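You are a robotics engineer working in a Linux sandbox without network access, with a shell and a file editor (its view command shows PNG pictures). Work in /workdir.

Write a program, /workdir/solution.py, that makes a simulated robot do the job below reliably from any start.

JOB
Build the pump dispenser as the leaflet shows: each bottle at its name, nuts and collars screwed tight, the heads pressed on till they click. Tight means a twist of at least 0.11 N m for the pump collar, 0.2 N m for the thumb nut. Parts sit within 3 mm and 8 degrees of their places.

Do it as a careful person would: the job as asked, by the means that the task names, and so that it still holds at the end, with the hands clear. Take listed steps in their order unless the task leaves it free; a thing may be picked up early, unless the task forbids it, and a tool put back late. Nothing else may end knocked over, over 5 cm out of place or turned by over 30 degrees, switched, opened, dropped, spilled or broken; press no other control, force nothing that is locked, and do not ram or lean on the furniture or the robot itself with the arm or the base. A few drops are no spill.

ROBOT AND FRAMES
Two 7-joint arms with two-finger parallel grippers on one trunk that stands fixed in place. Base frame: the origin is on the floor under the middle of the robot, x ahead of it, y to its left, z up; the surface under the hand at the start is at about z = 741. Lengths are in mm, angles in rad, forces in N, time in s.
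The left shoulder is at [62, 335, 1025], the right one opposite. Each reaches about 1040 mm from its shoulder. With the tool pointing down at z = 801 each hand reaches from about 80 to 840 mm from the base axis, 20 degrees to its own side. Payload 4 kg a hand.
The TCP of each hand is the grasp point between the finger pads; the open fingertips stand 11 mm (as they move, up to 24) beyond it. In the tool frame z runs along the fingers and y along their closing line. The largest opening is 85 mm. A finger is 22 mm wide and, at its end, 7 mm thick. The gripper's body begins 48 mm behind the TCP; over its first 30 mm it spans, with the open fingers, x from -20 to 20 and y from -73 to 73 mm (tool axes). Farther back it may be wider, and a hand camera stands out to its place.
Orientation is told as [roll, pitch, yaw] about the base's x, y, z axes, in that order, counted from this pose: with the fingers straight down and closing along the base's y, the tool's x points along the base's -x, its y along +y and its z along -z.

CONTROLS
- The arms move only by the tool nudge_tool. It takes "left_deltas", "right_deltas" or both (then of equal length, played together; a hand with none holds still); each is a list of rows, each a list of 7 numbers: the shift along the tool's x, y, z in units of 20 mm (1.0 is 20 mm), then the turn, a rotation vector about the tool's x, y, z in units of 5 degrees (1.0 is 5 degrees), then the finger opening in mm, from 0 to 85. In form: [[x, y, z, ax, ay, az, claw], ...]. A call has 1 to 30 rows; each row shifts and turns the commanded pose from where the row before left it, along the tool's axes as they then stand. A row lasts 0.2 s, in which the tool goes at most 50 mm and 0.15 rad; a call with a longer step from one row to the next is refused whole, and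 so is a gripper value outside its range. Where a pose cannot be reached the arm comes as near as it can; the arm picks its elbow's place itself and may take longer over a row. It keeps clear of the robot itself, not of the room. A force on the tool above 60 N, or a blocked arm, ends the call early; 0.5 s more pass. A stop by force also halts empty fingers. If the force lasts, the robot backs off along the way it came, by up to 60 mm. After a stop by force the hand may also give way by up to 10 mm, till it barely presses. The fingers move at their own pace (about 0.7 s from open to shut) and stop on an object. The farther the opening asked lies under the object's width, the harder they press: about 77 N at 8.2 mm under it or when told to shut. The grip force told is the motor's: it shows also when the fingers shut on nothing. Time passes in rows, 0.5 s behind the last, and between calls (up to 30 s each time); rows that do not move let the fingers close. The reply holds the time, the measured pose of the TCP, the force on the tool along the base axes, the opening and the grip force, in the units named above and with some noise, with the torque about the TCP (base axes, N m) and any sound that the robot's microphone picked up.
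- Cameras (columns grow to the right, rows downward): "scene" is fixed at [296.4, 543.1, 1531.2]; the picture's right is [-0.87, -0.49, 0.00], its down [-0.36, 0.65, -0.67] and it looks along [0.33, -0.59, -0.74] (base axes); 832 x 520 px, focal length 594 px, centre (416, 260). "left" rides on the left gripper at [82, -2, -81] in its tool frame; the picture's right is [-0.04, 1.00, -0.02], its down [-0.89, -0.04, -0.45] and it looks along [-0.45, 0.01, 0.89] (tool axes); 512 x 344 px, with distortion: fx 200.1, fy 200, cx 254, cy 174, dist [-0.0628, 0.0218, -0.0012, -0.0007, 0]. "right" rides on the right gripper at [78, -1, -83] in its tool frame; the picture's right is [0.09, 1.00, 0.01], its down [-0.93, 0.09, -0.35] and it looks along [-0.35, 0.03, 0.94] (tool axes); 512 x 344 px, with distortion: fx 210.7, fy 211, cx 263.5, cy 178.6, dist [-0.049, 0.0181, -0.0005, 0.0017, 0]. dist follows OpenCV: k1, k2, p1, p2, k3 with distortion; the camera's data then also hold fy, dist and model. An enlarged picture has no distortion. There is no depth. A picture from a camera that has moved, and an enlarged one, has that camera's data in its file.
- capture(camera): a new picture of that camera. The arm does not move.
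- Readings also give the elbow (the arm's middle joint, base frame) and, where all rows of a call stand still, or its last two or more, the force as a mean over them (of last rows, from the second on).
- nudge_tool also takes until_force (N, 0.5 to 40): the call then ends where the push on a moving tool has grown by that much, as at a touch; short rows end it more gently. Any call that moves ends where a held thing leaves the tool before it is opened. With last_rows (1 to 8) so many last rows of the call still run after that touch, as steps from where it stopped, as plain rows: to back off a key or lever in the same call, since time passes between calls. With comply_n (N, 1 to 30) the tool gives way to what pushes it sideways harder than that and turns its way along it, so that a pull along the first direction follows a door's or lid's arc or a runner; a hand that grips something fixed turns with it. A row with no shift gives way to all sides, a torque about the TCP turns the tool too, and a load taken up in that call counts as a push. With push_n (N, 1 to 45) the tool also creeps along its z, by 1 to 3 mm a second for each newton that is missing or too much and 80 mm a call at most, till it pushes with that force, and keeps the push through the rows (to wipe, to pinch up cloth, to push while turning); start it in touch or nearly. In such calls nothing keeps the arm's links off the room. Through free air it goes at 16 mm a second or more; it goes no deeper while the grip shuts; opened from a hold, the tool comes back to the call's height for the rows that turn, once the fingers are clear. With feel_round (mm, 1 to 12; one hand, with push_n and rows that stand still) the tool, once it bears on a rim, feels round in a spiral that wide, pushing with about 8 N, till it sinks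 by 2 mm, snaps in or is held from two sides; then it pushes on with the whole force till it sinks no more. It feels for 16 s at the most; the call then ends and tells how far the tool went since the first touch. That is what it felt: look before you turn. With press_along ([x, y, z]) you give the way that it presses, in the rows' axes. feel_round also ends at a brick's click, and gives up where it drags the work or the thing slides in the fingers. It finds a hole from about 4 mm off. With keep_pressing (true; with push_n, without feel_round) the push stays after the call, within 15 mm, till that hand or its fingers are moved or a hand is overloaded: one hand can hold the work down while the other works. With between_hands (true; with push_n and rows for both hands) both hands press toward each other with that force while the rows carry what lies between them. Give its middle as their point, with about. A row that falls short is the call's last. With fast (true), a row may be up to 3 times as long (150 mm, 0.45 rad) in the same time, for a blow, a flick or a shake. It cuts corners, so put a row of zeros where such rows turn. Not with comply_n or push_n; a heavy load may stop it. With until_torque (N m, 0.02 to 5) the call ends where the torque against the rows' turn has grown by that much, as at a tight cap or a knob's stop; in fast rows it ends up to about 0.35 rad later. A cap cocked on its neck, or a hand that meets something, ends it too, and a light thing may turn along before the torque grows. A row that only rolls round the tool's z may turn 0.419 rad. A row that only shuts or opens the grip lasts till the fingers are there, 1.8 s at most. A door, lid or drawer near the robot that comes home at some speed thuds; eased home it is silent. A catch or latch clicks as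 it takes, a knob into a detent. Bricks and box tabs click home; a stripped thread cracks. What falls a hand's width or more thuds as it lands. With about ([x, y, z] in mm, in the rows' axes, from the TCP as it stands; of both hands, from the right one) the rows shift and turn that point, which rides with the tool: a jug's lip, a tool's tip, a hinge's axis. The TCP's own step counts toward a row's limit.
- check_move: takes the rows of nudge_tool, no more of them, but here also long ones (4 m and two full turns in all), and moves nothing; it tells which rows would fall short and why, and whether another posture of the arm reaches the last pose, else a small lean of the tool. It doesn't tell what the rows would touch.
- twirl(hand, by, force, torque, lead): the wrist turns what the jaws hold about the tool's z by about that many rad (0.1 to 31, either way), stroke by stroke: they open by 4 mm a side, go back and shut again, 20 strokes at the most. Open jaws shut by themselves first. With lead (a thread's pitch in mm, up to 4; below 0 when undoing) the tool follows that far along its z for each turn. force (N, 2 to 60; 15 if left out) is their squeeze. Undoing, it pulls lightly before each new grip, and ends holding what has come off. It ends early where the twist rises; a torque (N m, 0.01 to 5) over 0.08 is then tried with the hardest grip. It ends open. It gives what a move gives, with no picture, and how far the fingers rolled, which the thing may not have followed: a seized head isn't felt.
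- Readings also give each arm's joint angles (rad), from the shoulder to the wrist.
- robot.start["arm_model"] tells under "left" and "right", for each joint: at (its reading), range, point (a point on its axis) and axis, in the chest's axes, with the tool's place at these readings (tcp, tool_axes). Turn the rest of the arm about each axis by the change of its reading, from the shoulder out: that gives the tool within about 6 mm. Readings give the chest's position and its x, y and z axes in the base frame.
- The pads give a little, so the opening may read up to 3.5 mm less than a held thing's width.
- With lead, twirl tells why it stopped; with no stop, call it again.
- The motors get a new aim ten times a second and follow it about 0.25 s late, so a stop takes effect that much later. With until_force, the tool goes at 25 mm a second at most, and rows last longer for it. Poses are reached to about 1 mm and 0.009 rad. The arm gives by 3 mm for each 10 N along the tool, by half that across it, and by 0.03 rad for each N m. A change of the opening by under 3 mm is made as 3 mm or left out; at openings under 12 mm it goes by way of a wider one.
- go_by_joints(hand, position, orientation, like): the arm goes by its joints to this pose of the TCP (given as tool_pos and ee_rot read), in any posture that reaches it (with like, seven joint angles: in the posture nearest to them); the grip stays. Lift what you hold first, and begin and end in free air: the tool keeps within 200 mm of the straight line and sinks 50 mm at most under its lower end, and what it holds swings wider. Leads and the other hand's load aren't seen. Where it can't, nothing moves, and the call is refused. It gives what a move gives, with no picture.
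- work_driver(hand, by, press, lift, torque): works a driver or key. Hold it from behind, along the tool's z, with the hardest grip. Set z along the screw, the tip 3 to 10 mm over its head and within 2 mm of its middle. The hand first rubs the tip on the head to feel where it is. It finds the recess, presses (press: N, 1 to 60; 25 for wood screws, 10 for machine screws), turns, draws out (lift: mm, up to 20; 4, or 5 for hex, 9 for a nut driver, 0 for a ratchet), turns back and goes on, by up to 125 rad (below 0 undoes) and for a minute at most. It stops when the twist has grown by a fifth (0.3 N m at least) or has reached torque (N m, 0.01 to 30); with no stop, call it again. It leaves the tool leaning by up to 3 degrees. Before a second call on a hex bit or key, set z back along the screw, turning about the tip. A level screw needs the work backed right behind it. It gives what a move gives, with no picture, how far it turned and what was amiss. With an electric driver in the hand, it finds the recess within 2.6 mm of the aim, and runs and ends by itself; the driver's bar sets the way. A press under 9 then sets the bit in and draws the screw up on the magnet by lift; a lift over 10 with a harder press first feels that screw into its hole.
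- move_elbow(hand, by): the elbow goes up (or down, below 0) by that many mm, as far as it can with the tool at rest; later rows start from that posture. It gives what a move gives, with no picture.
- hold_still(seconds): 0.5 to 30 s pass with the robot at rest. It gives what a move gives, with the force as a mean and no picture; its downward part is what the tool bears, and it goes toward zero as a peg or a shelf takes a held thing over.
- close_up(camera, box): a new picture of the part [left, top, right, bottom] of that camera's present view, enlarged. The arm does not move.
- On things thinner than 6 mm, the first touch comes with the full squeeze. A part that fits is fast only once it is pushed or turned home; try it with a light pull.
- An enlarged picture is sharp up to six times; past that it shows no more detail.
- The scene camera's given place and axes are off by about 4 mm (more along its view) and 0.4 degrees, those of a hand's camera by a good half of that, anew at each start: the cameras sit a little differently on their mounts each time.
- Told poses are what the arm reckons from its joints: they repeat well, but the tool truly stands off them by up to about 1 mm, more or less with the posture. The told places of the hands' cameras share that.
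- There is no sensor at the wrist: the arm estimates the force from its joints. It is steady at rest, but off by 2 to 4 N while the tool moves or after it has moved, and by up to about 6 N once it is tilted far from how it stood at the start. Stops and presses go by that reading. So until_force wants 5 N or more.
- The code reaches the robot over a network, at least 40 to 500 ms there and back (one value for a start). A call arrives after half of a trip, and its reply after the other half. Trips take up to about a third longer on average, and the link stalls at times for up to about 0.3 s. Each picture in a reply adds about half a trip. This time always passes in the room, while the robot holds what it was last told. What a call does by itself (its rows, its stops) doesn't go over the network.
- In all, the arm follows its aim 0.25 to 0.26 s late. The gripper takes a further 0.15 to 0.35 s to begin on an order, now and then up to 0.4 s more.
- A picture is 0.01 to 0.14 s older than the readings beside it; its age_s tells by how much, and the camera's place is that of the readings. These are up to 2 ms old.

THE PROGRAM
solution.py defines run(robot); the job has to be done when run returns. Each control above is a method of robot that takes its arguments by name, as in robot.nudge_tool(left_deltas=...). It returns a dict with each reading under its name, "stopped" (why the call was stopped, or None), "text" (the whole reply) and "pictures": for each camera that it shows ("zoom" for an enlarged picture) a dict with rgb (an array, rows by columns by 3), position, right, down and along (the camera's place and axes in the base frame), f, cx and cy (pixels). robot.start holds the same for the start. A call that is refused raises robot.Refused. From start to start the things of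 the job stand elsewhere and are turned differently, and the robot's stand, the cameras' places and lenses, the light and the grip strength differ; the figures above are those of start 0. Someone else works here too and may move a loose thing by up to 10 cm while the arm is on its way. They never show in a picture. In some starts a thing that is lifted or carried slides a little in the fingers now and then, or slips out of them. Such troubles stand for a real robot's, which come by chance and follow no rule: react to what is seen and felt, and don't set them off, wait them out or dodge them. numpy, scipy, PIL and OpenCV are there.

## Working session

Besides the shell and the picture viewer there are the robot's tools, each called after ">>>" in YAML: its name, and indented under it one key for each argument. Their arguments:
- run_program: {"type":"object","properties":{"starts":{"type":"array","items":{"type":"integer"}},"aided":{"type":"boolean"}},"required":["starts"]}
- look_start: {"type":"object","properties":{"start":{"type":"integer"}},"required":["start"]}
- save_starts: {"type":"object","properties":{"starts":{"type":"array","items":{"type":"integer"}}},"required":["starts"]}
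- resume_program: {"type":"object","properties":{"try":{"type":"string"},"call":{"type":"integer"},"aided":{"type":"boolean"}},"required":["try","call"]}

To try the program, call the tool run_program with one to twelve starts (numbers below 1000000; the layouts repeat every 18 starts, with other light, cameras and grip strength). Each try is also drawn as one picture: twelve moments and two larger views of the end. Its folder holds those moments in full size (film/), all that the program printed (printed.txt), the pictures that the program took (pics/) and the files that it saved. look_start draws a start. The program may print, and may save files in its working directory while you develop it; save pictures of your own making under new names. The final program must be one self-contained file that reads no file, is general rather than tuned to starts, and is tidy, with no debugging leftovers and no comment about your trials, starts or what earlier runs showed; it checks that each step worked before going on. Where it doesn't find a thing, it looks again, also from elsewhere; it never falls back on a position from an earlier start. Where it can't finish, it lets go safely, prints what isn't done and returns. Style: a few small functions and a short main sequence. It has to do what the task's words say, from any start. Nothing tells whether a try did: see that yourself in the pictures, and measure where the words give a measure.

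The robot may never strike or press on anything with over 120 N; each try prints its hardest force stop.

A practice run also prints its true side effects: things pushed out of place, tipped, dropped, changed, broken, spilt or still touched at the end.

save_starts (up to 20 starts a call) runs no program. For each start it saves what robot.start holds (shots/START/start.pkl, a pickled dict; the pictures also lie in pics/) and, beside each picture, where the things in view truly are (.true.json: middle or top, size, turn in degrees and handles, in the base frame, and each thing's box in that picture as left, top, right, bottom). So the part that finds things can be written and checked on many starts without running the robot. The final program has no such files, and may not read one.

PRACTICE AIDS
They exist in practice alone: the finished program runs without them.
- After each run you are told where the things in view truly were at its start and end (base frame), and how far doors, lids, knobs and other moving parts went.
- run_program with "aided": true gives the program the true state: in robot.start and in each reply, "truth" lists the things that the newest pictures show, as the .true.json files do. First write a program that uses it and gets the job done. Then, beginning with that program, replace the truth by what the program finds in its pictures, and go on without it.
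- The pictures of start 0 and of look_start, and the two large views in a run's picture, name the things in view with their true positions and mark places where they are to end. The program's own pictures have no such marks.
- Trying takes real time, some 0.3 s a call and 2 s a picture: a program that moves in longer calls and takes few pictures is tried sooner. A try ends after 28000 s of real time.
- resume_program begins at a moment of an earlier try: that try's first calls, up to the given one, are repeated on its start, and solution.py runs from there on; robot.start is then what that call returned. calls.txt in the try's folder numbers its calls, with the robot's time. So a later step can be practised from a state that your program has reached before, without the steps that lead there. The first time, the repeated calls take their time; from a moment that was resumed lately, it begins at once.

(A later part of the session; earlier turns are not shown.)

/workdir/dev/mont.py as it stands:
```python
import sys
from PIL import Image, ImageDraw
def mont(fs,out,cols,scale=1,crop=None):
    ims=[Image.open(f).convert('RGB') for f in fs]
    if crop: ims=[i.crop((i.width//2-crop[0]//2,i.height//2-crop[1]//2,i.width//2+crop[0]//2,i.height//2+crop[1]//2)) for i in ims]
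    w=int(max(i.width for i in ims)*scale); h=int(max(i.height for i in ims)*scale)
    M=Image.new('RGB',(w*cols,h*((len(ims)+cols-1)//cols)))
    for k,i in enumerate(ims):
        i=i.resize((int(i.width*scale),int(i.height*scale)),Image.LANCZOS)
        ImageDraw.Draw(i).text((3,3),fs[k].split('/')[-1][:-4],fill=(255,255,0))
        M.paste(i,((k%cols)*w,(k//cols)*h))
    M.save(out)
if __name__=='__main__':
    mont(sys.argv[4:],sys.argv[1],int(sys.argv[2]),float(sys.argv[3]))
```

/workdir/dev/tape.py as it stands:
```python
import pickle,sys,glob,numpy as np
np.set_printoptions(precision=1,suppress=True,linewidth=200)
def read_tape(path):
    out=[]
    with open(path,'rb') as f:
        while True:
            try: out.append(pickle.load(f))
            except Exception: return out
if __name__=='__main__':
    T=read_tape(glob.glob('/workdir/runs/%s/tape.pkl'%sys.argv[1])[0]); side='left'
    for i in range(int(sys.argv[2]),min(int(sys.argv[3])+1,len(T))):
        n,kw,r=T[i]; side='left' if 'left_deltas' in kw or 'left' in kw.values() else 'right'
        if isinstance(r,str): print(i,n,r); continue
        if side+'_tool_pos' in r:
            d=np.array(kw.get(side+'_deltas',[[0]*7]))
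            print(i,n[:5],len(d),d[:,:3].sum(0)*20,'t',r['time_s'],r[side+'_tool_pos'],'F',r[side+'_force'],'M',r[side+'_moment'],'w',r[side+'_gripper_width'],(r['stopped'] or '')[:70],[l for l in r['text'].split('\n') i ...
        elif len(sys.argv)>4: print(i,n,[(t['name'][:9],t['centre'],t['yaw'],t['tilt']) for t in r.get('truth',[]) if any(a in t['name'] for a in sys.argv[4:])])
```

```bash
cd /workdir; cat src/i_steps.py
```

```text
# ---------------------------------------------------------------- handling

def reach_for(bench, arm, name, grip, opening):
    """Looks at a thing from close by, then lowers the open fingers round it."""
    arm.claw = opening
    go(bench, arm, lookout(bench, arm, bench.things[name].pose @ grip, 45), wait=4)
    pose = inspect(bench, arm, name).pose @ grip
    bench.failed.append(pose)
    go(bench, arm, raised(pose, 30))
    arm.feel_to(pose, 10)
    if arm.above(pose) > 3:
        raise Trouble(f"the fingers met something on their way to the {name}")
    arm.settle(pose)
    bench.failed.pop()


def lift(bench, arm, height):
    """Lifts the load. If it sticks fast, it is left where it is; a head that does is half on, and is pressed home."""
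    start = arm.pose
    arm.move(raised(start, 14), 7)
    if arm.push < -8:
        arm.clicked = False
        arm.move(start, 5)
        if arm.load.kind == "head" and arm.press_home():
            bench.fitted(bench.in_hand, arm.held)
        else:
            bench.missing.add(bench.in_hand)
        let_go(bench, arm)
        raise Trouble("the part sticks fast")
    arm.move(raised(start, height), 10)


def pick_up(bench, name, plan):
    arm = plan.arm
    reach_for(bench, arm, name, plan.grip, width_of(bench.things[name]) + SPARE)
    thing = bench.things[name]
    load = thing.posed(inverse(arm.pose) @ thing.pose)
    arm.shut()
    arm.load, bench.in_hand = load, name
    arm.play([], wait=1)
    lift(bench, arm, 15 + (PARTS[thing.kind].entry * thing.scale if thing.stands else 10))


def let_go(bench, arm):
    bench.in_hand = None
    arm.open(width_of(arm.load) + SPARE)
    arm.move(arm.within_reach(raised(arm.pose, 35)), 10)


def set_down(bench, arm, goal):
    over = raised(goal, PARTS[arm.load.kind].entry * bench.scale + 15)
    go(bench, arm, over @ inverse(arm.load.pose), wait=3)
    check_hold(arm)
    arm.settle(over @ inverse(arm.load.pose))
    if not arm.feel_to(raised(goal @ inverse(arm.load.pose), -3)):
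        arm.check_at(goal @ inverse(arm.load.pose), 10)
    bench.things[bench.in_hand] = arm.load.posed(goal)
    let_go(bench, arm)


def rake_out(bench, name):
    """Drags a thing into the open under the shut fingertips."""
    arm, pose, way = raking(bench, name)
    arm.claw = 0
    go(bench, arm, raised(pose, 30))
    bench.missing.add(name)
    bench.failed.append(pose)
    arm.feel_to(raised(pose, -10), 6)
    arm.move(shifted(arm.pose, way), 5)


def fetch(bench, name, goals):
    """Picks a thing up so that it can be taken to one of the goals. Gives the plan for that."""
    for _ in range(5):
        plan, direct = plan_for(bench, name, goals)
        if not plan:
            rake_out(bench, name)
            raise Trouble(f"the {name} lay where no hand could take it")
        pick_up(bench, name, plan)
        if direct:
            return plan
        set_down(bench, plan.arm, plan.goal)
        thing = bench.things[name]
        if thing.stands:
            bench.things[name] = thing.posed(upright((*thing.at[:2], bench.table), thing.yaw))
    raise Trouble(f"the {name} cannot be turned the right way")


def put_back(bench):
    for arm in bench.arms:
        if arm.load:
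            set_down(bench, arm, bench.things[bench.in_hand].pose)


def draw_stand_near(bench):
    """Slides the stand, by a wall between its pockets, to where an upright hand reaches all its threads."""
    put_back(bench)
    search(bench, set(bench.things))
    if overreach(bench, [bench.things["stand"].pose])[0] < 0:
        return
    stand, goal = bench.things["stand"], better_stand_pose(bench)
    swept = [stand.posed(pose) for pose in glide(stand.pose, goal, 10)]
    for name, kind, _ in STEPS:
        thing = bench.things[name]
        if kind not in ("bar", "pump") and min(step.gap(thing.surface) for step in swept) < 10:
            spot = free_spot(bench, bench.others(name) + swept)
            plan = fetch(bench, name, [upright(spot, yaw) for yaw in np.radians(ANY[::2])])
            set_down(bench, plan.arm, plan.goal)
    grips = [hand_pose(np.multiply((x, 0, 22), stand.scale), way * np.pi / 2, way * tilt) @ frame((0, 0, -fingertip(13)))
             for x in (-30, 30) for way in (1, -1) for tilt in (0.45, 0.55)]
    arm, pose = easiest(bench, [(arm, stand.pose @ grip) for arm in bench.arms for grip in grips], 28,
                        bench.others("stand"))
    grip = inverse(stand.pose) @ pose
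    reach_for(bench, arm, "stand", grip, 28)
    arm.shut()
    arm.move(goal @ grip, 5, wait=2)
    arm.settle(goal @ grip)
    bench.move_stand(arm.pose @ inverse(grip))
    arm.open(28)
    arm.move(raised(arm.pose, 30), 10)
    go(bench, arm, lookout(bench, arm, goal @ grip, 100), wait=4)
    if overreach(bench, [inspect(bench, arm, "stand").pose])[0] > 0:
        raise Trouble("the stand is still too far away")


def insert(bench, arm, name, place, feel_round):
    """Lowers the held part into its place, aiming by the camera. A head is pressed home. Tells whether it got there."""
    kind, part = arm.load.kind, PARTS[arm.load.kind]
    pose = easiest(bench, [(arm, goal @ inverse(arm.load.pose)) for goal in bench.goals(kind, place)],
                   width_of(arm.load) + SPARE, bench.others())[1]
    seat, entry = inverse(bench.things["stand"].pose) @ pose @ arm.load.pose, part.entry * bench.scale
    over = shifted(raised(pose, entry + 12), -100 * (kind == "bar") * bench.things["stand"].pose[:3, 1])
    go(bench, arm, over if kind == "bottle" else arm.within_reach(stepped_back(over)), wait=4)
    check_hold(arm)
    inspect(bench, arm, bench.anchor)
    if part.base:
        glance(bench, arm, name.replace(kind, part.base))
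    pose = bench.things["stand"].pose @ seat @ inverse(arm.load.pose)
    arm.move(raised(pose, entry + 7), 10, wait=2)
    arm.settle(raised(pose, entry + 7))
    arm.feel_to(raised(pose, -5), 8)
    if arm.above(pose) > 3.5:
        arm.bear_down(8)
    if feel_round and (arm.above(pose) > 3.5 or kind == "head" and not arm.clicked):
        arm.feel_round()
    there = arm.clicked or -9 < arm.above(pose) < 3.5 and (kind != "head" or arm.press_home())
    arm.ease_off()
    if there:
        bench.move_stand(shifted(bench.things["stand"].pose, (arm.pose - pose)[:3, 3]))
        seat = raised(seat, -part.stroke * bench.scale * (kind == "head"))
        bench.fitted(name, arm.load.posed(bench.things["stand"].pose @ seat))
        let_go(bench, arm)
    else:
        lift(bench, arm, entry + 14)
    return there


def steady_stand(bench, arm, work):
    """Presses the shut fingers onto a corner of the stand, which would otherwise turn along with a thread."""
    pose = steadying_pose(bench, arm, work)
    arm.claw = 0
    go(bench, arm, raised(pose, 12) @ frame((0, 0, -60)))
    arm.move(raised(pose, 12), 15)
    bench.things["hand"] = Thing("hand", pose, 1.0)
    if not arm.feel_to(raised(pose, -30), 10) or abs(arm.pose[2, 3] - pose[2, 3]) > 8:
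        raise Trouble("the hand found no hold on the stand")
    arm.bear_down(20)


def release_stand(bench):
    hand = bench.things.pop("hand", None)
    if hand:
        arm = min(bench.arms, key=lambda arm: length(arm.pose[:3, 3] - hand.at))
        arm.ease_off()
        arm.move(raised(arm.pose, 15), 8)
        arm.move(arm.pose @ frame((0, 0, -60)), 15)


def spin_down(bench, arm, name, grip):
    """Twirls a nut or collar down its thread till the twist rises."""
    kind = bench.things[name].kind
    lead, seat = PITCHES[kind] * bench.scale, PARTS[kind].seat * bench.scale
    for _ in range(5):
        reply, thing = arm.twirl(by=31, force=15, torque=0.08, lead=lead), bench.things[name]
        sunk = min(reply["fingers rolled"] / (2 * np.pi) * lead, bench.seats[name][2, 3] - seat)
        bench.fitted(name, thing.posed(raised(thing.pose, -sunk)))
        arm.move(bench.things[name].pose @ grip, wait=1)
        if reply["stopped"]:
            return
    raise Trouble(f"the {name} turns without end")


def tighten(arm, twist):
    """Grips a thread and turns it on by small steps. Tells whether it clearly bore more than a twist."""
    opening, excess = arm.claw, 0.0
    arm.shut()
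    for _ in range(30):
        if excess < 0.5:
            arm.nudge(turn=np.radians(1.5 if excess else 3))
            excess = max(excess + arm.twist - twist, 0.0)
    arm.open(opening)
    return excess >= 0.5


def close_in(bench, name, place):
    """Lowers one hand round a fitted part while the other steadies the stand. Gives that arm and its grip."""
    thing = bench.things[name]
    poses, opening = turning_poses(thing), width_of(thing) + SPARE
    arm, helper = sorted(bench.arms, key=lambda arm: arm.strain(poses).min() + 9 * (arm.sign * place > 0))
    grip = inverse(thing.pose) @ easiest(bench, [(arm, pose) for pose in poses], opening, bench.others(name))[1]
    steady_stand(bench, helper, thing)
    reach_for(bench, arm, name, grip, opening)
    return arm, grip


def step_back(bench, arm, name, grip):
    """Takes both hands off the stand and looks at a fitted part."""
    arm.move(arm.within_reach(raised(arm.pose, 35)), 10)
    go(bench, arm, lookout(bench, arm, bench.things[name].pose @ grip, 50))
    release_stand(bench)
    inspect(bench, arm, bench.anchor)
    return inspect(bench, arm, name)


def screw_down(bench, name, place):
    part = PARTS[bench.things[name].kind]
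    arm, grip = close_in(bench, name, place)
    for twist in TWISTS:
        spin_down(bench, arm, name, grip)
        if tighten(arm, twist):
            break
    else:
        raise Trouble(f"the {name} does not get tight")
    if step_back(bench, arm, name, grip).at[2] > bench.table + part.seat * bench.scale + 0.5 * part.stroke:
        raise Trouble(f"the {name} is tight before it is down")


def level_head(bench, name):
    """Presses the shut fingertips flat on a fitted head, which may have clicked on aslant, and looks at it."""
    arm, over = pressing_pose(bench, name)
    arm.claw = 0
    go(bench, arm, over, wait=3)
    arm.settle(over)
    arm.feel_to(raised(over, -14))
    arm.bear_down(8)
    arm.ease_off()
    arm.move(over, 8)
    arm.open(width_of(bench.things[name]) + SPARE)
    go(bench, arm, lookout(bench, arm, over, 20), wait=4)
    return inspect(bench, arm, name)


def is_askew(bench, head):
    return abs(wrapped(head.yaw - bench.things["stand"].yaw)) > np.radians(5)


def aim_nozzle(bench, name, place):
    """Turns a fitted head till its nozzle points to the front of the stand."""
    arm, grip = close_in(bench, name, place)
    opening = arm.claw
    arm.shut()
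    arm.settle(bench.seat("head", place) @ grip)
    arm.open(opening)
    if is_askew(bench, step_back(bench, arm, name, grip)):
        raise Trouble(f"the {name} still points aside")


def fit_part(bench, name, kind, place):
    search(bench, {name, "stand", *bench.seats})
    if name not in bench.seats:
        put_back(bench)
        plan = fetch(bench, name, bench.goals(kind, place))
        tries = (True,) if kind == "head" else (False, True, True)
        if not any(insert(bench, plan.arm, name, place, feel_round) for feel_round in tries):
            bench.failed.append(plan.goal @ plan.grip)
            put_back(bench)
            bench.missing.add(name)
            raise Trouble(f"the {name} does not go into its place")
        if kind not in PITCHES:
            go(bench, plan.arm, lookout(bench, plan.arm, plan.arm.pose, 10), wait=4)
            inspect(bench, plan.arm, name)
    if kind in PITCHES:
        screw_down(bench, name, place)
    elif kind == "head" and is_askew(bench, level_head(bench, name)):
        aim_nozzle(bench, name, place)


def withdraw(bench):
    """Lifts the hands clear of the work. One that grips a fitted part, or has lost its load, opens first."""
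    release_stand(bench)
    for arm in bench.arms:
        if not arm.load and arm.width > arm.claw + 5:
            arm.open(min(arm.width + SPARE, 85))
        if arm.load and not arm.grips:
            bench.missing.add(bench.in_hand)
            let_go(bench, arm)
        elif arm.pose[2, 3] < bench.table + 220:
            arm.move(arm.within_reach(raised(arm.pose, 40 + (PARTS[arm.load.kind].entry if arm.load else 0))), 10)


def persist(bench, step, *details):
    """Does a step, starting it anew after each trouble. Tells whether it got done."""
    for attempt in range(10):
        try:
            if attempt:
                withdraw(bench)
            step(bench, *details)
            return True
        except (Trouble, ValueError, bench.robot.Refused) as trouble:
            print(f"Trouble: {trouble}")
    return False


def park(bench):
    withdraw(bench)
    put_back(bench)
    for arm in bench.arms:
        go_home(bench, arm)


def run(robot):
    bench = Bench(robot)
    to_do = list(STEPS)
    if persist(bench, take_stock) and persist(bench, draw_stand_near):
        while to_do and persist(bench, fit_part, *to_do[0]):
            to_do.pop(0)
    persist(bench, park)
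    print("Not done: " + ", ".join(name for name, _, _ in to_do) if to_do else "The dispenser is built.")
```

```bash
cd /workdir; cat src/h_look.py; cat dev/hooks.py dev/x_drop.py dev/build.sh
```

```text
# ---------------------------------------------------------------- keeping track of things

# for the left hand: place, yaw and tilt
STATIONS = [((470, 260, 1020), 2.3, -0.1), ((560, 120, 1010), 1.3, 0), ((640, 60, 1020), 0.45, 0.55),
            ((730, 110, 1020), 0.2, 0.6), ((720, 250, 1020), 0.1, 0.6), ((660, 400, 1010), -0.1, 0.5),
            ((480, 330, 1000), 0, 0.4), ((490, 130, 990), 0.2, 0.4), ((620, 240, 1000), -1.7, 0)]
LEVELS = (0, 6, 14, 30, 116.5, 133.5)  # where a part can land: table, rack's foot, base, pockets, bar and necks
LIKELY, SURE = 0.3, 0.42  # the share of a thing's edges that has to be found from afar, and from close by


def survey(bench, arm):
    """Pictures of one half of the table, each time from somewhat other places."""
    arm.claw, views = 85, []
    drift = np.multiply((30, 40, 0), np.sin(arm.surveys * np.array([-2, 1, 0])))
    for (x, y, z), yaw, tilt in STATIONS:
        go(bench, arm, arm.within_reach(hand_pose((x, y * arm.sign, z) + drift, -yaw * arm.sign, tilt)), wait=5)
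        views.append(arm.look())
    arm.surveys += 1
    return views


def find_parts(bench, views):
    """Finds the parts as they are laid out. Where two are seen at one spot, the one that fits better counts."""
    seen, chosen = [], []
    for shape, foot in (("bar", 11), ("pump top", 12), ("bottle", 0), ("nut", 0), ("collar", 0), ("head top", 0)):
        sample = Thing(shape, upright((0, 0, bench.table + foot * bench.scale)), bench.scale)
        taken = bench.others() + [thing for thing, share in seen if share > 0.48]
        seen += [(thing._replace(kind=shape.split()[0]), share) for thing, share in find(sample, views, 9, taken)]
    for thing, share in sorted(seen, key=lambda pair: -pair[1]):
        wanted = sum(other.kind == thing.kind for other in chosen) < len(PARTS[thing.kind].places)
        if share > LIKELY and wanted and not any(overlap(thing, other) for other in chosen):
            chosen.append(thing)
    for kind in PARTS:
        things = sorted((thing for thing in chosen if thing.kind == kind), key=lambda thing: -thing.at[1])
        numbers = bottle_numbers(bench, views, things) if kind == "bottle" else range(len(things))
        for number, thing in zip(numbers, things):
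            bench.found(f"{kind} {number + 1}", thing)


def bottle_numbers(bench, views, bottles):
    """For each bottle, the number of the name tag on the stand that has its colour."""
    tags = [colour(views, bench.things["stand"].point(outline(tag._replace(half_x=16.5, half_y=3.5), 2.0)[0]))
            for tag in TAGS]
    tones = [colour(facing(views, bottle), bottle.point(outline(block(18, 15, 93), 2.0)[0])) for bottle in bottles]
    return min(itertools.permutations(range(3), len(bottles)),
               key=lambda order: sum(length(unit(tags[number]) - unit(tone)) for number, tone in zip(order, tones)))


def take_stock(bench):
    """Looks over the table with both hands, calibrates their cameras, and finds everything."""
    views, marks = [], np.empty((0, 3))
    for arm in bench.arms:
        arm.unfold()
        own = survey(bench, arm)
        arm.mount_error, shared = calibrate(own)
        for view in own:
            view.pose = view.told @ arm.mount_error
        views, marks = views + own, np.vstack([marks, shared])
    stand, share = find_stand(views)
    if share < SURE:
        raise Trouble("the stand is not to be seen")
    bench.table, bench.scale = stand.at[2], stand.scale
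    parts = {name: stand._replace(kind=kind) for name, kind, _ in STEPS}
    bench.things = {"stand": stand, "leaflet": find_leaflet(marks[marks[:, 2] > bench.table + 15]), **parts}
    bench.missing = set(parts)
    find_parts(bench, views)
    if any(bench.things[name].kind in ("bottle", "bar", "pump") for name in bench.missing):
        raise Trouble("not to be seen: " + ", ".join(sorted(bench.missing)))
    first, middle, last = (bench.things[f"pump {number}"].at for number in (1, 2, 3))
    bench.things["rack"] = Thing("rack", upright((*middle[:2], bench.table), heading(last - first)), bench.scale)
    bench.bar_rest = bench.things["bar 1"].at
    bench.clutter = cv2.dilate(clutter(views, bench.table, bench.others()), np.ones((7, 7)))


def find_anchor(bench, views):
    old = bench.things[bench.anchor]
    seen, share = best_of(find(old, views, 3, bench.others("stand", *bench.seats), level=True))
    if share > LIKELY:
        seen = seen.turned(np.pi * (np.cos(seen.yaw - old.yaw) < 0))
        bench.move_stand(seen.pose @ inverse(old.pose) @ bench.things["stand"].pose)
        bench.missing -= {"stand", bench.anchor}


def find_cradle(bench, views):
    """Finds what the bar lay on, if that shows by now. Its size does not go with the kit's."""
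    bench.things.pop("cradle", None)
    others, seen = bench.others(), []
    views = [view.without(others) for view in views]
    for scale in np.arange(0.91, 1.1, 0.02):
        seen += find(Thing("cradle", upright((0, 0, bench.table)), scale), views, 2, others,
                     lambda guess: length(guess.at - bench.bar_rest) < 120, level=True)
    cradle, share = best_of(seen)
    if share > LIKELY:
        bench.found("cradle", fit(cradle, facing(views, cradle), (3, 3, 0, 0, 0, 2, 2), 2, others)[0])


def call_roll(bench, views):
    """Sees which of the loose parts, and of the fitted ones that were missed, are where they should be."""
    for name, _, _ in STEPS:
        thing, others = bench.things[name], bench.others(name)
        if (name in bench.missing) == (name in bench.seats) and name != bench.in_hand and facing(views, thing, others):
            if recognise(thing, facing(views, thing, others), 2, 4, others, level=True)[1] > LIKELY:
                bench.missing.discard(name)
            else:
                bench.missing.add(name)
                bench.seats.pop(name, None)


def suspects(bench, views, name):
    """What looks like a missing part, where it was, in a free place, or fallen: pairs of thing and share, best first."""
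    thing, stand, others = bench.things[name], bench.things["stand"], bench.others()
    part, masked = PARTS[thing.kind], [view.without(others) for view in views]

    def possible(guess):
        if any(other.gap(guess.middle[None]) < 0 for other in others if other is not stand):
            return False
        gap, height = clearance(guess, others), guess.bottom - bench.table
        return gap > -9 and clearance(guess, [stand]) > -5.5 * bench.scale and height > -4 and (gap < 8 or height < 5)

    def promise(pair):
        suspect, share = pair
        far = min(length(suspect.middle - place) for place in (thing.middle, stand.middle))
        cells = np.round(suspect.point(suspect.edges(suspect.middle + (0, 0, 1000))[0])[:, :2] / GRAIN)
        return (0.12 - share) * np.sqrt(len(np.unique(cells, axis=0))) / (1 + (far / 300) ** 4)

    samples = [at_rest(thing, rest, (0, 0, bench.table + level * bench.scale)) for rest in part.rests for level in LEVELS]
    fallen = sorted((pair for sample in samples for pair in find(sample, masked, 3, others, possible)), key=promise)
    seen = [with_lean(guess, views, others) for guess, share in fallen[:4] if share > 0.15]
    seen = [(suspect, share - max(likeness_beside(suspect, views, others) - 0.25, 0))
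            for suspect, share in seen if possible(suspect)]
    for guess in [thing] + [thing.posed(bench.goals(thing.kind, place)[0]) for place in part.places]:
        if not any(overlap(guess, other) for other in others if other.kind == thing.kind):
            guess, share = recognise(guess, facing(views, guess, others), 14, 30, others)
            seen += [with_lean(guess, views, others)] if share > 0.15 else []
    return sorted(seen, key=promise)


def leads(bench, views, name):
    """Yields guesses at a missing part: first what is new on the table, then what looks like the part."""
    thing, news = bench.things[name], clutter(views, bench.table, bench.others()) - bench.clutter
    for spot, _ in itertools.islice(peaks(news, 0.7, 70), 2):
        yield at_rest(thing, PARTS[thing.kind].rests[-1], spot + (0, 0, bench.table))
    for suspect, _ in suspects(bench, views, name):
        yield suspect


def track_down(bench, views, name):
    """Takes enlarged pictures, from three sides, of what may be a missing part, and settles on the best."""
    tried, seen = [], []
    for lead in leads(bench, views, name):
        if all(length(lead.middle - old) > 15 for old in tried):
            tried.append(lead.middle)
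            closer = []
            for view in sorted(facing(views, lead, bench.others(), 3), key=lambda view: view.arm.sign):
                go(bench, view.arm, view.told @ inverse(view.arm.mount), wait=5)
                closer.append(view.arm.look(lead.face, lead.span + 80))
            there = suspects(bench, closer, name) if closer else []
            seen += [pair for pair in there if length(pair[0].middle - lead.middle) < lead.span / 2 + 20][:1]
        if len(tried) > 4 or best_of(seen)[1] > 0.5:
            break
    if best_of(seen)[1] > SURE:
        bench.found(name, best_of(seen)[0])


def search(bench, wanted):
    """Looks over the table again, with the empty hands, if one of the wanted things is not where it was."""
    if bench.missing & wanted:
        views = [view for arm in bench.arms if not arm.load for view in survey(bench, arm)]
        find_anchor(bench, views)
        find_cradle(bench, views)
        if bench.anchor not in bench.missing:
            call_roll(bench, views)
            for name in sorted(bench.missing - set(bench.seats), key=lambda name: name not in wanted):
                track_down(bench, views, name)
    if bench.missing & wanted:
        raise Trouble("not to be seen: " + ", ".join(sorted(bench.missing)))


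def glance(bench, arm, name):
    """Takes a close look at a thing and notes where it is, if it is seen. A fitted part tells where the stand is."""
    thing, fitted = bench.things[name], name == "stand" or name in bench.seats
    view = arm.look(thing.face, thing.span + 35)
    seen, share = recognise(thing, [view], 8, 30 if thing.kind == "head" else 10, bench.others(name), level=fitted)
    if share > SURE and name == bench.anchor:
        bench.move_stand(seen.pose @ inverse(thing.pose) @ bench.things["stand"].pose)
    elif share > SURE and fitted:
        bench.move_stand(shifted(bench.things["stand"].pose, seen.at - thing.at))
        bench.fitted(name, seen)
    elif share > SURE:
        bench.things[name] = seen
    return share > SURE


def inspect(bench, arm, name):
    if not glance(bench, arm, name):
        bench.missing.add(name)
        raise Trouble(f"the {name} is not where it was")
    return bench.things[name]


def after_sliding(held, view, pads):
    """A held thing as it lies now, if it has clearly slid or swung between the pads."""
    most = 3 if held.kind in PITCHES else 12
    swung = [held.posed(pads @ frame(turn=(0, swing, 0)) @ inverse(pads) @ held.pose)
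             for swing in np.radians(np.arange(-most, most + 1, 1.5))]
    guess = best_guess(swung, np.mgrid[-8:9, 0:1, -8:9].reshape(3, -1).T @ pads[:3, :3].T, [view])
    kept, kept_share = fit(held, [view], (0.5, 0.5, 0.5, 0.3, 0.5, 0.3, 0), 1.2, axes=pads)
    slid, slid_share = fit(guess, [view], (4, 0.5, 4, 0.3, 4, 0.3, 0), 1.5, axes=pads)
    points = shown_edges(view, kept, ())[0]
    apart = length(np.cross(slid.point(points) - kept.point(points), unit(kept.point(points) - view.eye)))
    if max(kept_share, slid_share) < SURE:
        return held
    return slid if slid_share > kept_share + 0.1 and (apart > 1.2).sum() > len(points) / 3 else kept


def after_rolling(head, view, pads):
    """A held head as its nozzle points now. The rest of it mirrors the hand too well to show where it lies."""
    nozzles = [Thing("nozzle", head.pose @ upright((0, 0, 0), roll), head.scale) for roll in np.radians(range(-40, 41))]
    nozzle = best_guess(nozzles, np.outer(np.linspace(-1, 1, 5), pads[:3, 1]), [view])
    seen, share = fit(head.posed(nozzle.pose), [view], (1, 1, 0, 0, 0, 4, 0), 1.2, axes=head.pose)
    roll = turn_of(inverse(head.pose) @ seen.pose)[2]
    rolled = head.stands and share > LIKELY and abs(roll) > 0.08
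    return head.posed(head.pose @ upright((0, 0, 0), roll)) if rolled else head


def check_hold(arm):
    """Looks at the load and notes how it lies between the fingers."""
    view = arm.look(arm.held.face, arm.held.span + 45, at_load=True)
    seen = (after_rolling if arm.load.kind == "head" else after_sliding)(arm.held, view, arm.pose @ frame((0, 0, 10)))
    arm.load = arm.load.posed(inverse(arm.pose) @ seen.pose)




# ================= dev hooks =================
import pickle, time, os, traceback, sys
np.set_printoptions(precision=1, suppress=True, linewidth=200)
_D = dict(n=0, t=0.0, log=None, pic=0, truth=[], dir='.', bench=None, draw=True)
def LOG(*a):
    if 'nud' in _D: LOG('   nudges', *_D.pop('nud'))
    print('%4d %6.1f' % (_D['n'], _D['t']), *a, file=_D['log'], flush=True)
_print = print
MAX_TROUBLES = 4
def print(*a, **k):
    _print(*a, **k)
    if 'file' not in k and _D['log'] and _D['log'] is not sys.stdout: LOG('PRINT', *a)
    if 'file' not in k and str(a[0]).startswith('Trouble'):
        _D['troubles'] = _D.get('troubles', 0) + 1
        if _D['troubles'] >= MAX_TROUBLES: raise EndOfTape('too many troubles')
class EndOfTape(BaseException): pass
def read_tape(path):
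    out = []
    with open(path, 'rb') as f:
        while True:
            try: out.append(pickle.load(f))
            except Exception: return out
class Proxy:
    def __init__(s, robot, tape=None, upto=0):
        s._r, s._tape, s._upto = robot, tape, upto
        s.Refused = robot.Refused if robot else type('Refused', (Exception,), {})
        s.start = tape[0][2] if tape else robot.start
        s._f = open('tape.pkl', 'wb') if robot else None
        s._save('start', {}, s.start)
    def _save(s, name, kw, r):
        if s._f: pickle.dump((name, kw, r if isinstance(r, str) else dict(r)), s._f); s._f.flush()
    def __getattr__(s, name):
        def call(**kw):
            _D['n'] += 1
            if s._tape and _D['n'] <= s._upto:
                if _D['n'] >= len(s._tape): raise EndOfTape('end')
                nm, _, r = s._tape[_D['n']]
                if nm != name: raise EndOfTape('diverged at %d: %s vs %s' % (_D['n'], nm, name))
            elif s._r is None: raise EndOfTape('upto')
            else:
                try: r = getattr(s._r, name)(**kw)
                except s.Refused as e: r = str(e)
            s._save(name, kw, r)
            if isinstance(r, str): LOG('REFUSED', name, r); raise s.Refused(r)
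            _D['t'] = r.get('time_s', _D['t'])
            if r.get('truth') and r.get('pictures'): _D['truth'] = r['truth']; _jumps(r['truth'])
            if 'feel_round' in kw: LOG('   round', [l for l in r['text'].split('\n') if 'touch' in l or 'fe' in l[:30]])
            extra = [l[:110] for l in r['text'].split('\n') if 'heard' in l or 'reach' in l or 'short' in l]
            if name == 'twirl': LOG('   twirl', kw['torque'], 'rolled', r.get('fingers rolled'), 'z', r[kw['hand'] + '_tool_pos'][2], (r['stopped'] or '')[-50:], extra or '')
            elif extra or (r.get('stopped') and 'until_force' not in kw): LOG('   !', name, r.get('stopped'), extra)
            return r
        return call
def _jumps(T):
    known = _D.setdefault('known', []); b = _D['bench']
    hands = [a.held.middle for a in b.arms if a.load] if b else []
    for t in T:
        c = np.array(t['centre'])
        if any(length(c - h) < 25 for h in hands): continue
        if not any(k['name'] == t['name'] and length(c - k['centre']) < 12 and abs(k['tilt'] - t['tilt']) < 10 for k in known):
            known.append(t)
            if sum(k['name'] == t['name'] for k in known) > {'dip': 3, 'pum': 3, 'thu': 2}.get(t['name'][:3], 1) and not (b and any(length(x.middle - c) < 16 and abs(np.degrees(x.lean) - t['tilt']) < 10 for x in b.things.values())):
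                LOG('TRUTH', t['name'], t['centre'], 'yaw', t['yaw'], 'tilt', t['tilt'])
def _desc(x):
    if isinstance(x, Thing): return '%s@%s y%.1f l%.1f' % (x.kind, x.at if x.stands else x.middle, np.degrees(x.yaw if abs(x.pose[2, 2]) > .9 else heading(x.pose[:, 2])), np.degrees(x.lean))
    if isinstance(x, Plan): return '%s side%d tilt%d' % (x.arm.side, round(np.degrees(wrapped(heading(x.grip[:, 1]) + np.pi / 2))), round(np.degrees(np.arctan2(x.grip[2, 0], -x.grip[2, 2]))))
    if isinstance(x, Arm): return x.side
    if type(x) is tuple and len(x) == 2: return '%s %.2f' % (_desc(x[0]), x[1])
    if isinstance(x, (str, int, float, bool, np.bool_)): return str(x)
    return ''
def _trace(name, result=False):
    f = globals()[name]
    def g(*a, **k):
        if a and isinstance(a[0], Bench): _D['bench'] = a[0]
        LOG(name.upper(), *filter(None, map(_desc, a)))
        r = f(*a, **k)
        if result: LOG('  ->', _desc(r))
        return r
    globals()[name] = g
def _overlay(view, things, others, label):
    if not _D['draw']: return
    im = (255 * (view.rgb / 255.) ** .75).astype('u1')[:, :, ::-1].copy()
    im[(view.open == 0) & (np.indices(view.open.shape).sum(0) % 6 == 0)] = (255, 0, 255)
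    for t, col in zip(things, ((0, 0, 255), (0, 255, 0))):
        p, w = shown_edges(view, t, others)
        for u in view.project(t.point(p)): cv2.circle(im, tuple(int(v) for v in np.round(u)), 1, col, -1)
    cv2.putText(im, '%d %s' % (_D['n'], label), (4, 16), 0, .55, (255, 255, 0), 2)
    os.makedirs(_D['dir'] + '/dbg', exist_ok=True)
    cv2.imwrite(_D['dir'] + '/dbg/%04d_%s.jpg' % (_D['n'], label.split()[0] + '_' + things[0].kind), im)
_fit = fit
def fit(thing, views, freedom, reach=3.0, others=(), axes=None):
    r = _fit(thing, views, freedom, reach, others, axes)
    if axes is not None and len(views) == 1:
        if freedom[0] > 1: thing = _D['held']
        if freedom[0] == 1: thing = thing.posed(axes)
        _D['held'] = thing
        d = inverse(axes) @ r[0].pose @ inverse(thing.pose) @ axes
        LOG('   hand', thing.kind, 'shift', d[:3, 3], 'turn', np.degrees(turn_of(d)), 'share %.2f' % r[1])
        for t in _D['truth'] if freedom[0] >= 1 else []:
            if length(np.array(t['centre']) - thing.middle) < 30 and {'pump': 'dip'}.get(thing.kind, thing.kind) in t['name']:
                LOG('      true in tool', apply(inverse(axes), t['centre']), 'yaw %d' % np.degrees(wrapped(np.radians(t['yaw']) - heading(axes[:, 0]))), 'tilt', t['tilt'])
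        _overlay(views[0], [thing, r[0]], others, '%s %.2f' % ('slid' if freedom[0] > 1 else 'hand', r[1]))
    return r
_recognise = recognise
def recognise(guess, views, spread, swing, others=(), level=False):
    r = _recognise(guess, views, spread, swing, others, level)
    if len(views) == 1:
        LOG('   see', _desc(r[0]), 'moved', r[0].at - guess.at, '%.1f' % np.degrees(wrapped(r[0].yaw - guess.yaw)), 'share %.2f' % r[1])
        _overlay(views[0], [guess, r[0]], others, 'see %.2f' % r[1])
    return r
_find = find
def find(sample, *a, **k):
    r = _find(sample, *a, **k); 
    if len(a) < 4 or k: LOG('   find', *['%s %.2f |' % (_desc(t), s) for t, s in sorted(r, key=lambda p: -p[1])[:4 if a[1] > 5 else 1]])
    return r
_suspects = suspects
def suspects(*a):
    t0 = time.time(); r = _suspects(*a); LOG('   suspects %.0fs' % (time.time() - t0), *['%s %.2f |' % (_desc(t), s) for t, s in r[:3]]); return r
_feel = Arm.feel_to
def _feel_to(s, goal, *a, **k):
    r = _feel(s, goal, *a, **k); LOG('   feel', r, 'off', s.pose[:3, 3] - goal[:3, 3], 'push', s.push); return r
Arm.feel_to = _feel_to
_unfold = Arm.unfold
def _unfold2(s): LOG('   ! UNFOLD', s.side, s.joints); _unfold(s)
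Arm.unfold = _unfold2
_shut = Arm.shut
def _shut2(s): _shut(s); LOG('   shut', s.width, 'at', s.pose[:3, 3], 'roll %.1f' % s.joints[6])
Arm.shut = _shut2
_nudge = Arm.nudge
def _nudge2(s, down=0., turn=0.):
    r = _nudge(s, down, turn); _D.setdefault('nud', []).append('%.2f' % s.twist if turn else '[%+d z%.1f F%.0f%s]' % (down, s.pose[2, 3], s.push, ' SNAP' * ('snap' in r['text'])))
    return r
Arm.nudge = _nudge2
for _n in 'take_stock survey pick_up set_down draw_stand_near insert screw_down fit_part withdraw park steady_stand track_down rake_out aim_nozzle'.split():
    if _n in globals(): _trace(_n)
for _n in 'tighten'.split():
    if _n in globals(): _trace(_n, True)
_look = Arm.look
def _look2(s, *a, **k):
    v = _look(s, *a, **k); b = _D['bench']
    with open(_D['dir'] + '/looks.pkl', 'ab') as f:
        pickle.dump(dict(n=_D['n'], side=s.side, err=s.mount_error, pose=s.pose, width=s.width, load=s.load and tuple(s.load), args=a, kw=k,
                         things={n: tuple(t) for n, t in b.things.items()}, missing=set(b.missing), seats=dict(b.seats), table=b.table, truth=_D['truth']), f)
    return v
Arm.look = _look2
_run = run
def run(robot):
    _D['log'] = open('log.txt', 'w'); t0 = time.time()
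    tape = read_tape('/workdir/runs/%s/tape.pkl' % RESUME[0]) if RESUME else None
    try: _run(Proxy(robot, tape, RESUME[1] if RESUME else 0))
    except EndOfTape as e: LOG('CUT', e); _print('cut:', e)
    except BaseException: LOG(traceback.format_exc()); _print(traceback.format_exc()[-600:])
    LOG('END real %.0f' % (time.time() - t0))
def replay(folder, upto=10 ** 9, log=None, draw=False):
    _D.update(log=log or open(os.devnull, 'w'), dir='/tmp', n=0, draw=draw)
    try: _run(Proxy(None, read_tape('/workdir/runs/%s/tape.pkl' % folder), upto))
    except EndOfTape as e: _print('tape:', e)
    return _D['bench']
RESUME = None
# dev only: let each part fall once on its way, and leave the threads loose
MAX_TROUBLES = 999
DROP = set(PARTS)
_rng = None
_dropped = set()
_insert = insert
def insert(bench, arm, name, place, feel_round):
    if name not in _dropped and (name in DROP or name.split()[0] in DROP): _dropped.add(name); _D['drop'] = arm
    return _insert(bench, arm, name, place, feel_round)
_play = Arm.play
def _play2(s, poses, wait=0, **k):
    if _D.get('drop') is s:
        del _D['drop']; n = min(max(0, int(min(_rng.uniform(.1, 1.1), 1) * len(poses)) - 2), 25); load = s.load
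        steps = [inverse(a) @ b for a, b in zip([s.pose] + poses, poses)] + [np.eye(4)] * 4
        rows = [np.r_[t[:3, 3] / 20, np.degrees(turn_of(t)) / 5, 0 if i < n else width_of(load) + 8].tolist() for i, t in enumerate(steps)][:n + 3]
        s.read(s.robot.nudge_tool(**{s.side + '_deltas': rows})); LOG('DROP %d/%d' % (n, len(poses)), _desc(s.held))
        s.load, s.claw = None, width_of(load) + 8; _play(s, [], 2)
        _play(s, [raised(s.pose, 12), raised(s.pose, 25)]); s.claw = 0; _play(s, [], 1); s.load = load
        raise Trouble('dropped on purpose')
    return _play(s, poses, wait, **k)
Arm.play = _play2
def screw_down(bench, name, place): pass
def _run(robot):
    global _rng
    _rng = np.random.default_rng(int(robot.start['left_tool_pos'][0] * 10))
    bench = Bench(robot); persist(bench, take_stock); persist(bench, draw_stand_near)
    for name, kind, place in STEPS:
        base = PARTS[kind].base
        if base and name.replace(kind, base) not in bench.seats: continue
        unseen = 0
        for attempt in range(6):
            try:
                if attempt: withdraw(bench)
                fit_part(bench, name, kind, place); LOG('DONE', name); break
            except (Trouble, ValueError, robot.Refused) as e:
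                LOG('Trouble', e)
                unseen += 'not to be seen' in str(e)
            if attempt == 5 or unseen == 2:
                LOG('GAVE UP', name); withdraw(bench); put_back(bench)
                for n in list(bench.missing): bench.found(n, bench.things[n])
                break
    persist(bench, park)
#!/bin/bash
# build.sh final | dev [extra python line]
cd /workdir; cat src/*.py > solution.py
if [ "$1" != final ]; then cat dev/hooks.py >> solution.py; shift; for l in "$@"; do if [ -f "$l" ]; then cat "$l"; else echo "$l"; fi >> solution.py; done; fi
python3 -c "import ast;ast.parse(open('solution.py').read())" && wc -l solution.py
```

```bash
cd /workdir; cat dev/lib.py; cat dev/cases.py; ls runs/052_start1000 runs/052_start1000/film; sed -n 465,640p runs/052_start1000/log.txt | head -0; grep -n "DROP 7/10" runs/052_start1000/log.txt
```

```text
import glob,pickle,time,sys
for _f in sorted(glob.glob('/workdir/src/*.py')): exec(compile(open(_f).read(),_f,'exec'))
np.set_printoptions(precision=2,suppress=True,linewidth=200)
def draw(view,things,k=1,others=(),col=(0,255,0)):
    im=cv2.resize((255*(view.rgb/255.)**.75).astype('u1')[:,:,::-1].copy(),None,fx=k,fy=k,interpolation=cv2.INTER_CUBIC)
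    for t in things:
        p,w=shown_edges(view,t,others)
        for u in (view.project(t.point(p))+.5)*k-.5: cv2.circle(im,tuple(np.round(u).astype(int)),0,col,-1)
    return im
def tile(ims,cols,out='/tmp/a.png',k=1):
    h=max(i.shape[0] for i in ims); w=max(i.shape[1] for i in ims); M=np.zeros((h*((len(ims)+cols-1)//cols),w*cols,3),'u1')
    for n,i in enumerate(ims): M[n//cols*h:n//cols*h+i.shape[0],n%cols*w:n%cols*w+i.shape[1]]=i
    cv2.imwrite(out,cv2.resize(M,None,fx=k,fy=k,interpolation=cv2.INTER_AREA))
def mkview(c,e=np.eye(4)):
    v=View(c,e)
    for lo,hi in hand_boxes(c['width'])[:5]:
        m=np.sign(hi-lo)*3; v.hide(apply(c['tool'],list(itertools.product(*zip(lo-m,hi+m)))))
    return v
sys.path.insert(0,'/workdir/dev'); from tr import truth
NAMES={'stand':'stand','bottle':'bottle','bar':'bar','nut':'nut','pump':'dip','collar':'collar','head':'head','rack':'rack'}
def true_things(T):
    k=[t for t in T if 'stand' in t['name']][0]['size'][0]/270; out=[]
    for t in T:
        kind=[a for a,b in NAMES.items() if b in t['name']][0]
        p=upright([*t['centre'][:2],t['centre'][2]-t['size'][2]/2],np.radians(t['yaw']))
        if kind=='head': p=p@frame((0,12.25*k,0))
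        out.append(Thing(kind,p,k))
    return out
from tape import read_tape
class _Bot:
    def __init__(s,tape): s.start=tape[0][2]; s.reply=None
    def close_up(s,**k): return s.reply
    capture=close_up
def looks(folder,want=lambda L:True):
    """yields (L, arm, view) with the current code"""
    tape=read_tape(f'/workdir/runs/{folder}/tape.pkl'); bot=_Bot(tape); arms={s:Arm(bot,s) for s in('left','right')}
    for L in read_tape(f'/workdir/runs/{folder}/looks.pkl'):
        if not want(L): continue
        a=arms[L['side']]; a.mount_error,a.pose,a.width=L['err'],L['pose'],L['width']; a.load=L['load'] and Thing(*L['load']); bot.reply=tape[L['n']][2]
        L['things']={n:Thing(*t) for n,t in L['things'].items()}
        yield L,a,a.look(*L['args'],**L['kw'])
import json,os
class PicBot:
    """views of a run from its pics folder (no tape needed)"""
    def __init__(s,folder):
        s.dir=f'/workdir/runs/{folder}'; n=folder.split('start')[1]
        if os.path.exists(s.dir+'/tape.pkl'): s.start=pickle.load(open(s.dir+'/tape.pkl','rb'))[2]
        else: s.start=pickle.load(open(f'/workdir/shots/{n}/start.pkl','rb'))
        s.files=sorted((f for f in glob.glob(s.dir+'/pics/*.png') if '/000_' not in f),key=lambda f:int(f.split('/')[-1].split('_')[0]))
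        s.wide=[f for f in s.files if 'zoom' not in f]; s.bench=Bench(s)
    def pic(s,f): return dict(json.load(open(f[:-3]+'json')),rgb=cv2.imread(f)[:,:,::-1].copy())
    def capture(s,camera): return {'pictures':{camera:s.p}}
    def view(s,f,side=None,width=85):
        a=s.bench.arms[(side or f.split('_')[-1][:-4])=='right']; s.p=s.pic(f); a.pose=View(s.p,a).told@inverse(a.mount); a.width=width
        return a.look()
exec(open('/workdir/dev/lib.py').read())
def cases(folders):
    """yields (folder, name, bench, views, true strays) for each search in dev runs"""
    for d in folders.split():
        log=open(f'/workdir/runs/{d}/log.txt').read().split('\n'); Ls=read_tape(f'/workdir/runs/{d}/looks.pkl'); done=set()
        for l in log:
            if 'TRACK_DOWN' not in l: continue
            n=int(l.split()[0]); name=' '.join(l.split()[3:5]); wide=[L['n'] for L in Ls if not L['args'] and L['n']<=n][-18:]
            if wide[-1] in done: continue
            done.add(wide[-1]); X=list(looks(d,lambda L:L['n'] in wide)); L=X[-1][0]; views=[v for _,_,v in X]; b=Bench(X[0][1].robot)
            b.things,b.missing,b.seats,b.table=L['things'],L['missing'],L['seats'],L['table']; b.scale=b.things['stand'].scale
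            b.bar_rest=[x for x in Ls if 'bar 1' in x['things'] and 'bar 1' not in x['missing']][0]['things']['bar 1'][1][:3,3]
            find_anchor(b,views); find_cradle(b,views); T={(t['name'],*t['centre']):t for x in X for t in x[0]['truth']}
            true=[t for t in T.values() if not any(length(o.middle[:2]-t['centre'][:2])<16 for o in b.others()) and max(t['size'])<300 and 'rack' not in t['name']]
            b.n=n; yield d,name,b,views,true
runs/052_start1000:
calls.txt
dbg
film
film.png
log.txt
looks.pkl
pics
printed.txt
solution.py
tape.pkl

runs/052_start1000/film:
00_0s.png
01_78s.png
02_173s.png
03_427s.png
04_918s.png
05_1399s.png
06_1739s.png
07_2446s.png
08_3403s.png
09_4416s.png
10_4898s.png
11_5476s.png
261: 472 1205.6 DROP 7/10 bar@[582.  -69.8 873.5] y92.6 l0.3
```

```bash
cd /workdir; sed -n 258,345p runs/052_start1000/log.txt | cut -c1-200; python3 dev/mont.py /tmp/a.png 2 0.9 runs/052_start1000/film/05_1399s.png runs/052_start1000/film/06_1739s.png runs/052_start1000/film/08_3403s.png runs/052_start1000/film/11_5476s.png
```

```text
 468 1199.7    shut 35.6 at [459.1 181.8 768.9] roll 0.7
 471 1202.9 INSERT right bar 1 0 False
 472 1205.6    ! nudge_tool None ['heard: thud']
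 472 1205.6 DROP 7/10 bar@[582.  -69.8 873.5] y92.6 l0.3
 475 1209.3 Trouble dropped on purpose
 475 1209.3 WITHDRAW
 477 1212.4 FIT_PART bar 1 bar 0
 477 1212.4 SURVEY left
 480 1221.2 TRUTH locking bar [594.0, -55.0, 740.0] yaw 90.0 tilt 0
 496 1248.9 SURVEY right
 515 1286.0    find stand@[681.4 -32.4 736. ] y-87.2 l0.0 0.41 |
 515 1286.0    find
 515 1286.0    find
 515 1286.0    find cradle@[479.7 181.8 736. ] y70.6 l0.0 0.62 |
 515 1286.0    find cradle@[480.4 183.4 736. ] y70.6 l0.0 0.62 |
 515 1286.0    find cradle@[481.9 187.5 736. ] y70.7 l0.0 0.70 |
 515 1286.0    find cradle@[481.8 186.6 736. ] y70.6 l0.0 0.78 |
 515 1286.0    find cradle@[482.2 187.6 736. ] y70.6 l0.0 0.65 |
 515 1286.0    find cradle@[483.7 191.5 736. ] y70.6 l0.0 0.62 |
 515 1286.0    find cradle@[480.3 181.5 736. ] y70.6 l0.0 0.63 |
 515 1286.0    find cradle@[480.2 180.9 736. ] y70.6 l0.0 0.55 |
 515 1286.0 TRACK_DOWN bar 1
 521 1329.5    see bar@[468.9 197.2 744.5] y87.0 l4.0 moved [10.8 15.4 -0.2] -18.5 share 0.16
 521 1329.5    suspects 38s bar@[594.5 -54.2 737.7] y90.2 l2.1 0.74 | bar@[594.5 -54.2 737.7] y90.2 l2.1 0.74 | bar@[594.5 -54.2 737.7] y90.2 l2.1 0.74 |
 521 1329.5 RAKE_OUT bar 1
 523 1364.8    feel True off [0.4 0.4 4.3] push 1.5
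 524 1367.7 Trouble the bar 1 lay where no hand could take it
 524 1367.7 WITHDRAW
 525 1369.3 FIT_PART bar 1 bar 0
 525 1369.3 SURVEY left
 528 1378.9 TRUTH locking bar [596.0, -7.0, 740.0] yaw 90.0 tilt 0
 544 1406.9 SURVEY right
 564 1448.8    find stand@[681.5 -32.3 736. ] y-87.3 l0.0 0.42 |
 564 1448.8    find
 564 1448.8    find cradle@[478.9 179.9 736. ] y70.6 l0.0 0.57 |
 564 1448.8    find cradle@[479.6 181.8 736. ] y70.6 l0.0 0.68 |
 564 1448.8    find cradle@[480.1 183.1 736. ] y70.6 l0.0 0.64 |
 564 1448.8    find cradle@[481.9 188.1 736. ] y70.6 l0.0 0.75 |
 564 1448.8    find cradle@[481.4 186.5 736. ] y70.6 l0.0 0.80 |
 564 1448.8    find cradle@[481.9 187.8 736. ] y70.7 l0.0 0.64 |
 564 1448.8    find cradle@[480.2 182.8 736. ] y70.6 l0.0 0.67 |
 564 1448.8    find cradle@[479.7 181.  736. ] y70.6 l0.0 0.63 |
 564 1448.8    find cradle@[479.4 180.1 736. ] y70.6 l0.0 0.58 |
 564 1448.8 TRACK_DOWN bar 1
 572 1501.9    suspects 20s bar@[595.6  -7.4 736.9] y90.1 l1.0 0.75 | bar@[595.6  -7.4 736.9] y90.1 l1.0 0.74 | bar@[595.6  -7.4 736.9] y90.1 l1.0 0.74 |
 572 1501.9 RAKE_OUT bar 1
 574 1531.2    feel True off [ 0.3 -0.6  5.2] push 1.0
 575 1534.0 Trouble the bar 1 lay where no hand could take it
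 575 1534.0 WITHDRAW
 576 1535.5 FIT_PART bar 1 bar 0
 576 1535.5 SURVEY left
 594 1567.8 SURVEY right
 615 1614.6    find stand@[681.3 -32.2 736. ] y-87.3 l0.0 0.38 |
 615 1614.6    find
 615 1614.6    find
 615 1614.6    find cradle@[479.4 181.4 736. ] y70.5 l0.0 0.60 |
 615 1614.6    find cradle@[479.7 182.2 736. ] y70.5 l0.0 0.58 |
 615 1614.6    find cradle@[482.1 188.3 736. ] y70.7 l0.0 0.77 |
 615 1614.6    find cradle@[481.7 186.6 736. ] y70.7 l0.0 0.80 |
 615 1614.6    find cradle@[481.2 185.1 736. ] y70.6 l0.0 0.71 |
 615 1614.6    find cradle@[484.3 193.5 736. ] y70.7 l0.0 0.61 |
 615 1614.6    find cradle@[479.9 180.9 736. ] y70.6 l0.0 0.57 |
 615 1614.6    find cradle@[479.6 179.9 736. ] y70.6 l0.0 0.58 |
 615 1614.6 TRACK_DOWN bar 1
 622 1662.2    suspects 33s bar@[596.6 -51.3 737.5] y89.9 l2.1 0.79 | bar@[596.6 -51.3 737.5] y89.9 l2.1 0.79 | bar@[596.6   5.3 737.2] y89.9 l2.9 0.61 |
 622 1662.2 RAKE_OUT bar 1
 623 1696.3    ! UNFOLD right [-1.208, 0.335, -1.042, 1.689, 0.295, 1.29, 0.106]
 627 1708.3    feel False off [ 1.5 -0.1  4.4] push 6.2
 628 1711.0 Trouble the bar 1 lay where no hand could take it
 628 1711.0 WITHDRAW
 629 1712.4 FIT_PART bar 1 bar 0
 629 1712.4 SURVEY left
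 647 1744.4 SURVEY right
 666 1781.1    find stand@[681.2 -32.2 736. ] y-87.3 l0.0 0.44 |
 666 1781.1    find cradle@[541.2 110.6 736. ] y162.1 l0.0 0.14 |
 666 1781.1    find cradle@[479.3 181.  736. ] y70.6 l0.0 0.51 |
 666 1781.1    find cradle@[479.7 181.9 736. ] y70.5 l0.0 0.64 |
 666 1781.1    find cradle@[479.7 181.8 736. ] y70.6 l0.0 0.58 |
 666 1781.1    find cradle@[482.1 188.2 736. ] y70.6 l0.0 0.72 |
 666 1781.1    find cradle@[481.7 186.8 736. ] y70.6 l0.0 0.80 |
 666 1781.1    find cradle@[481.3 185.3 736. ] y70.6 l0.0 0.71 |
 666 1781.1    find cradle@[480.6 183.  736. ] y70.6 l0.0 0.68 |
 666 1781.1    find cradle@[483.6 191.3 736. ] y70.7 l0.0 0.67 |
 666 1781.1    find cradle@[483.8 191.4 736. ] y70.6 l0.0 0.63 |
 666 1781.1 TRACK_DOWN bar 1
 673 1829.5    suspects 26s bar@[598.2  -2.1 735.2] y89.9 l3.3 0.84 | bar@[598.2  -2.1 735.3] y89.9 l3.4 0.83 | bar@[598.1 -58.5 735.5] y90.0 l4.0 0.62 |
 673 1829.5 RAKE_OUT bar 1
 676 1869.1    feel True off [ 0.4 -0.1  7.1] push -0.2
```

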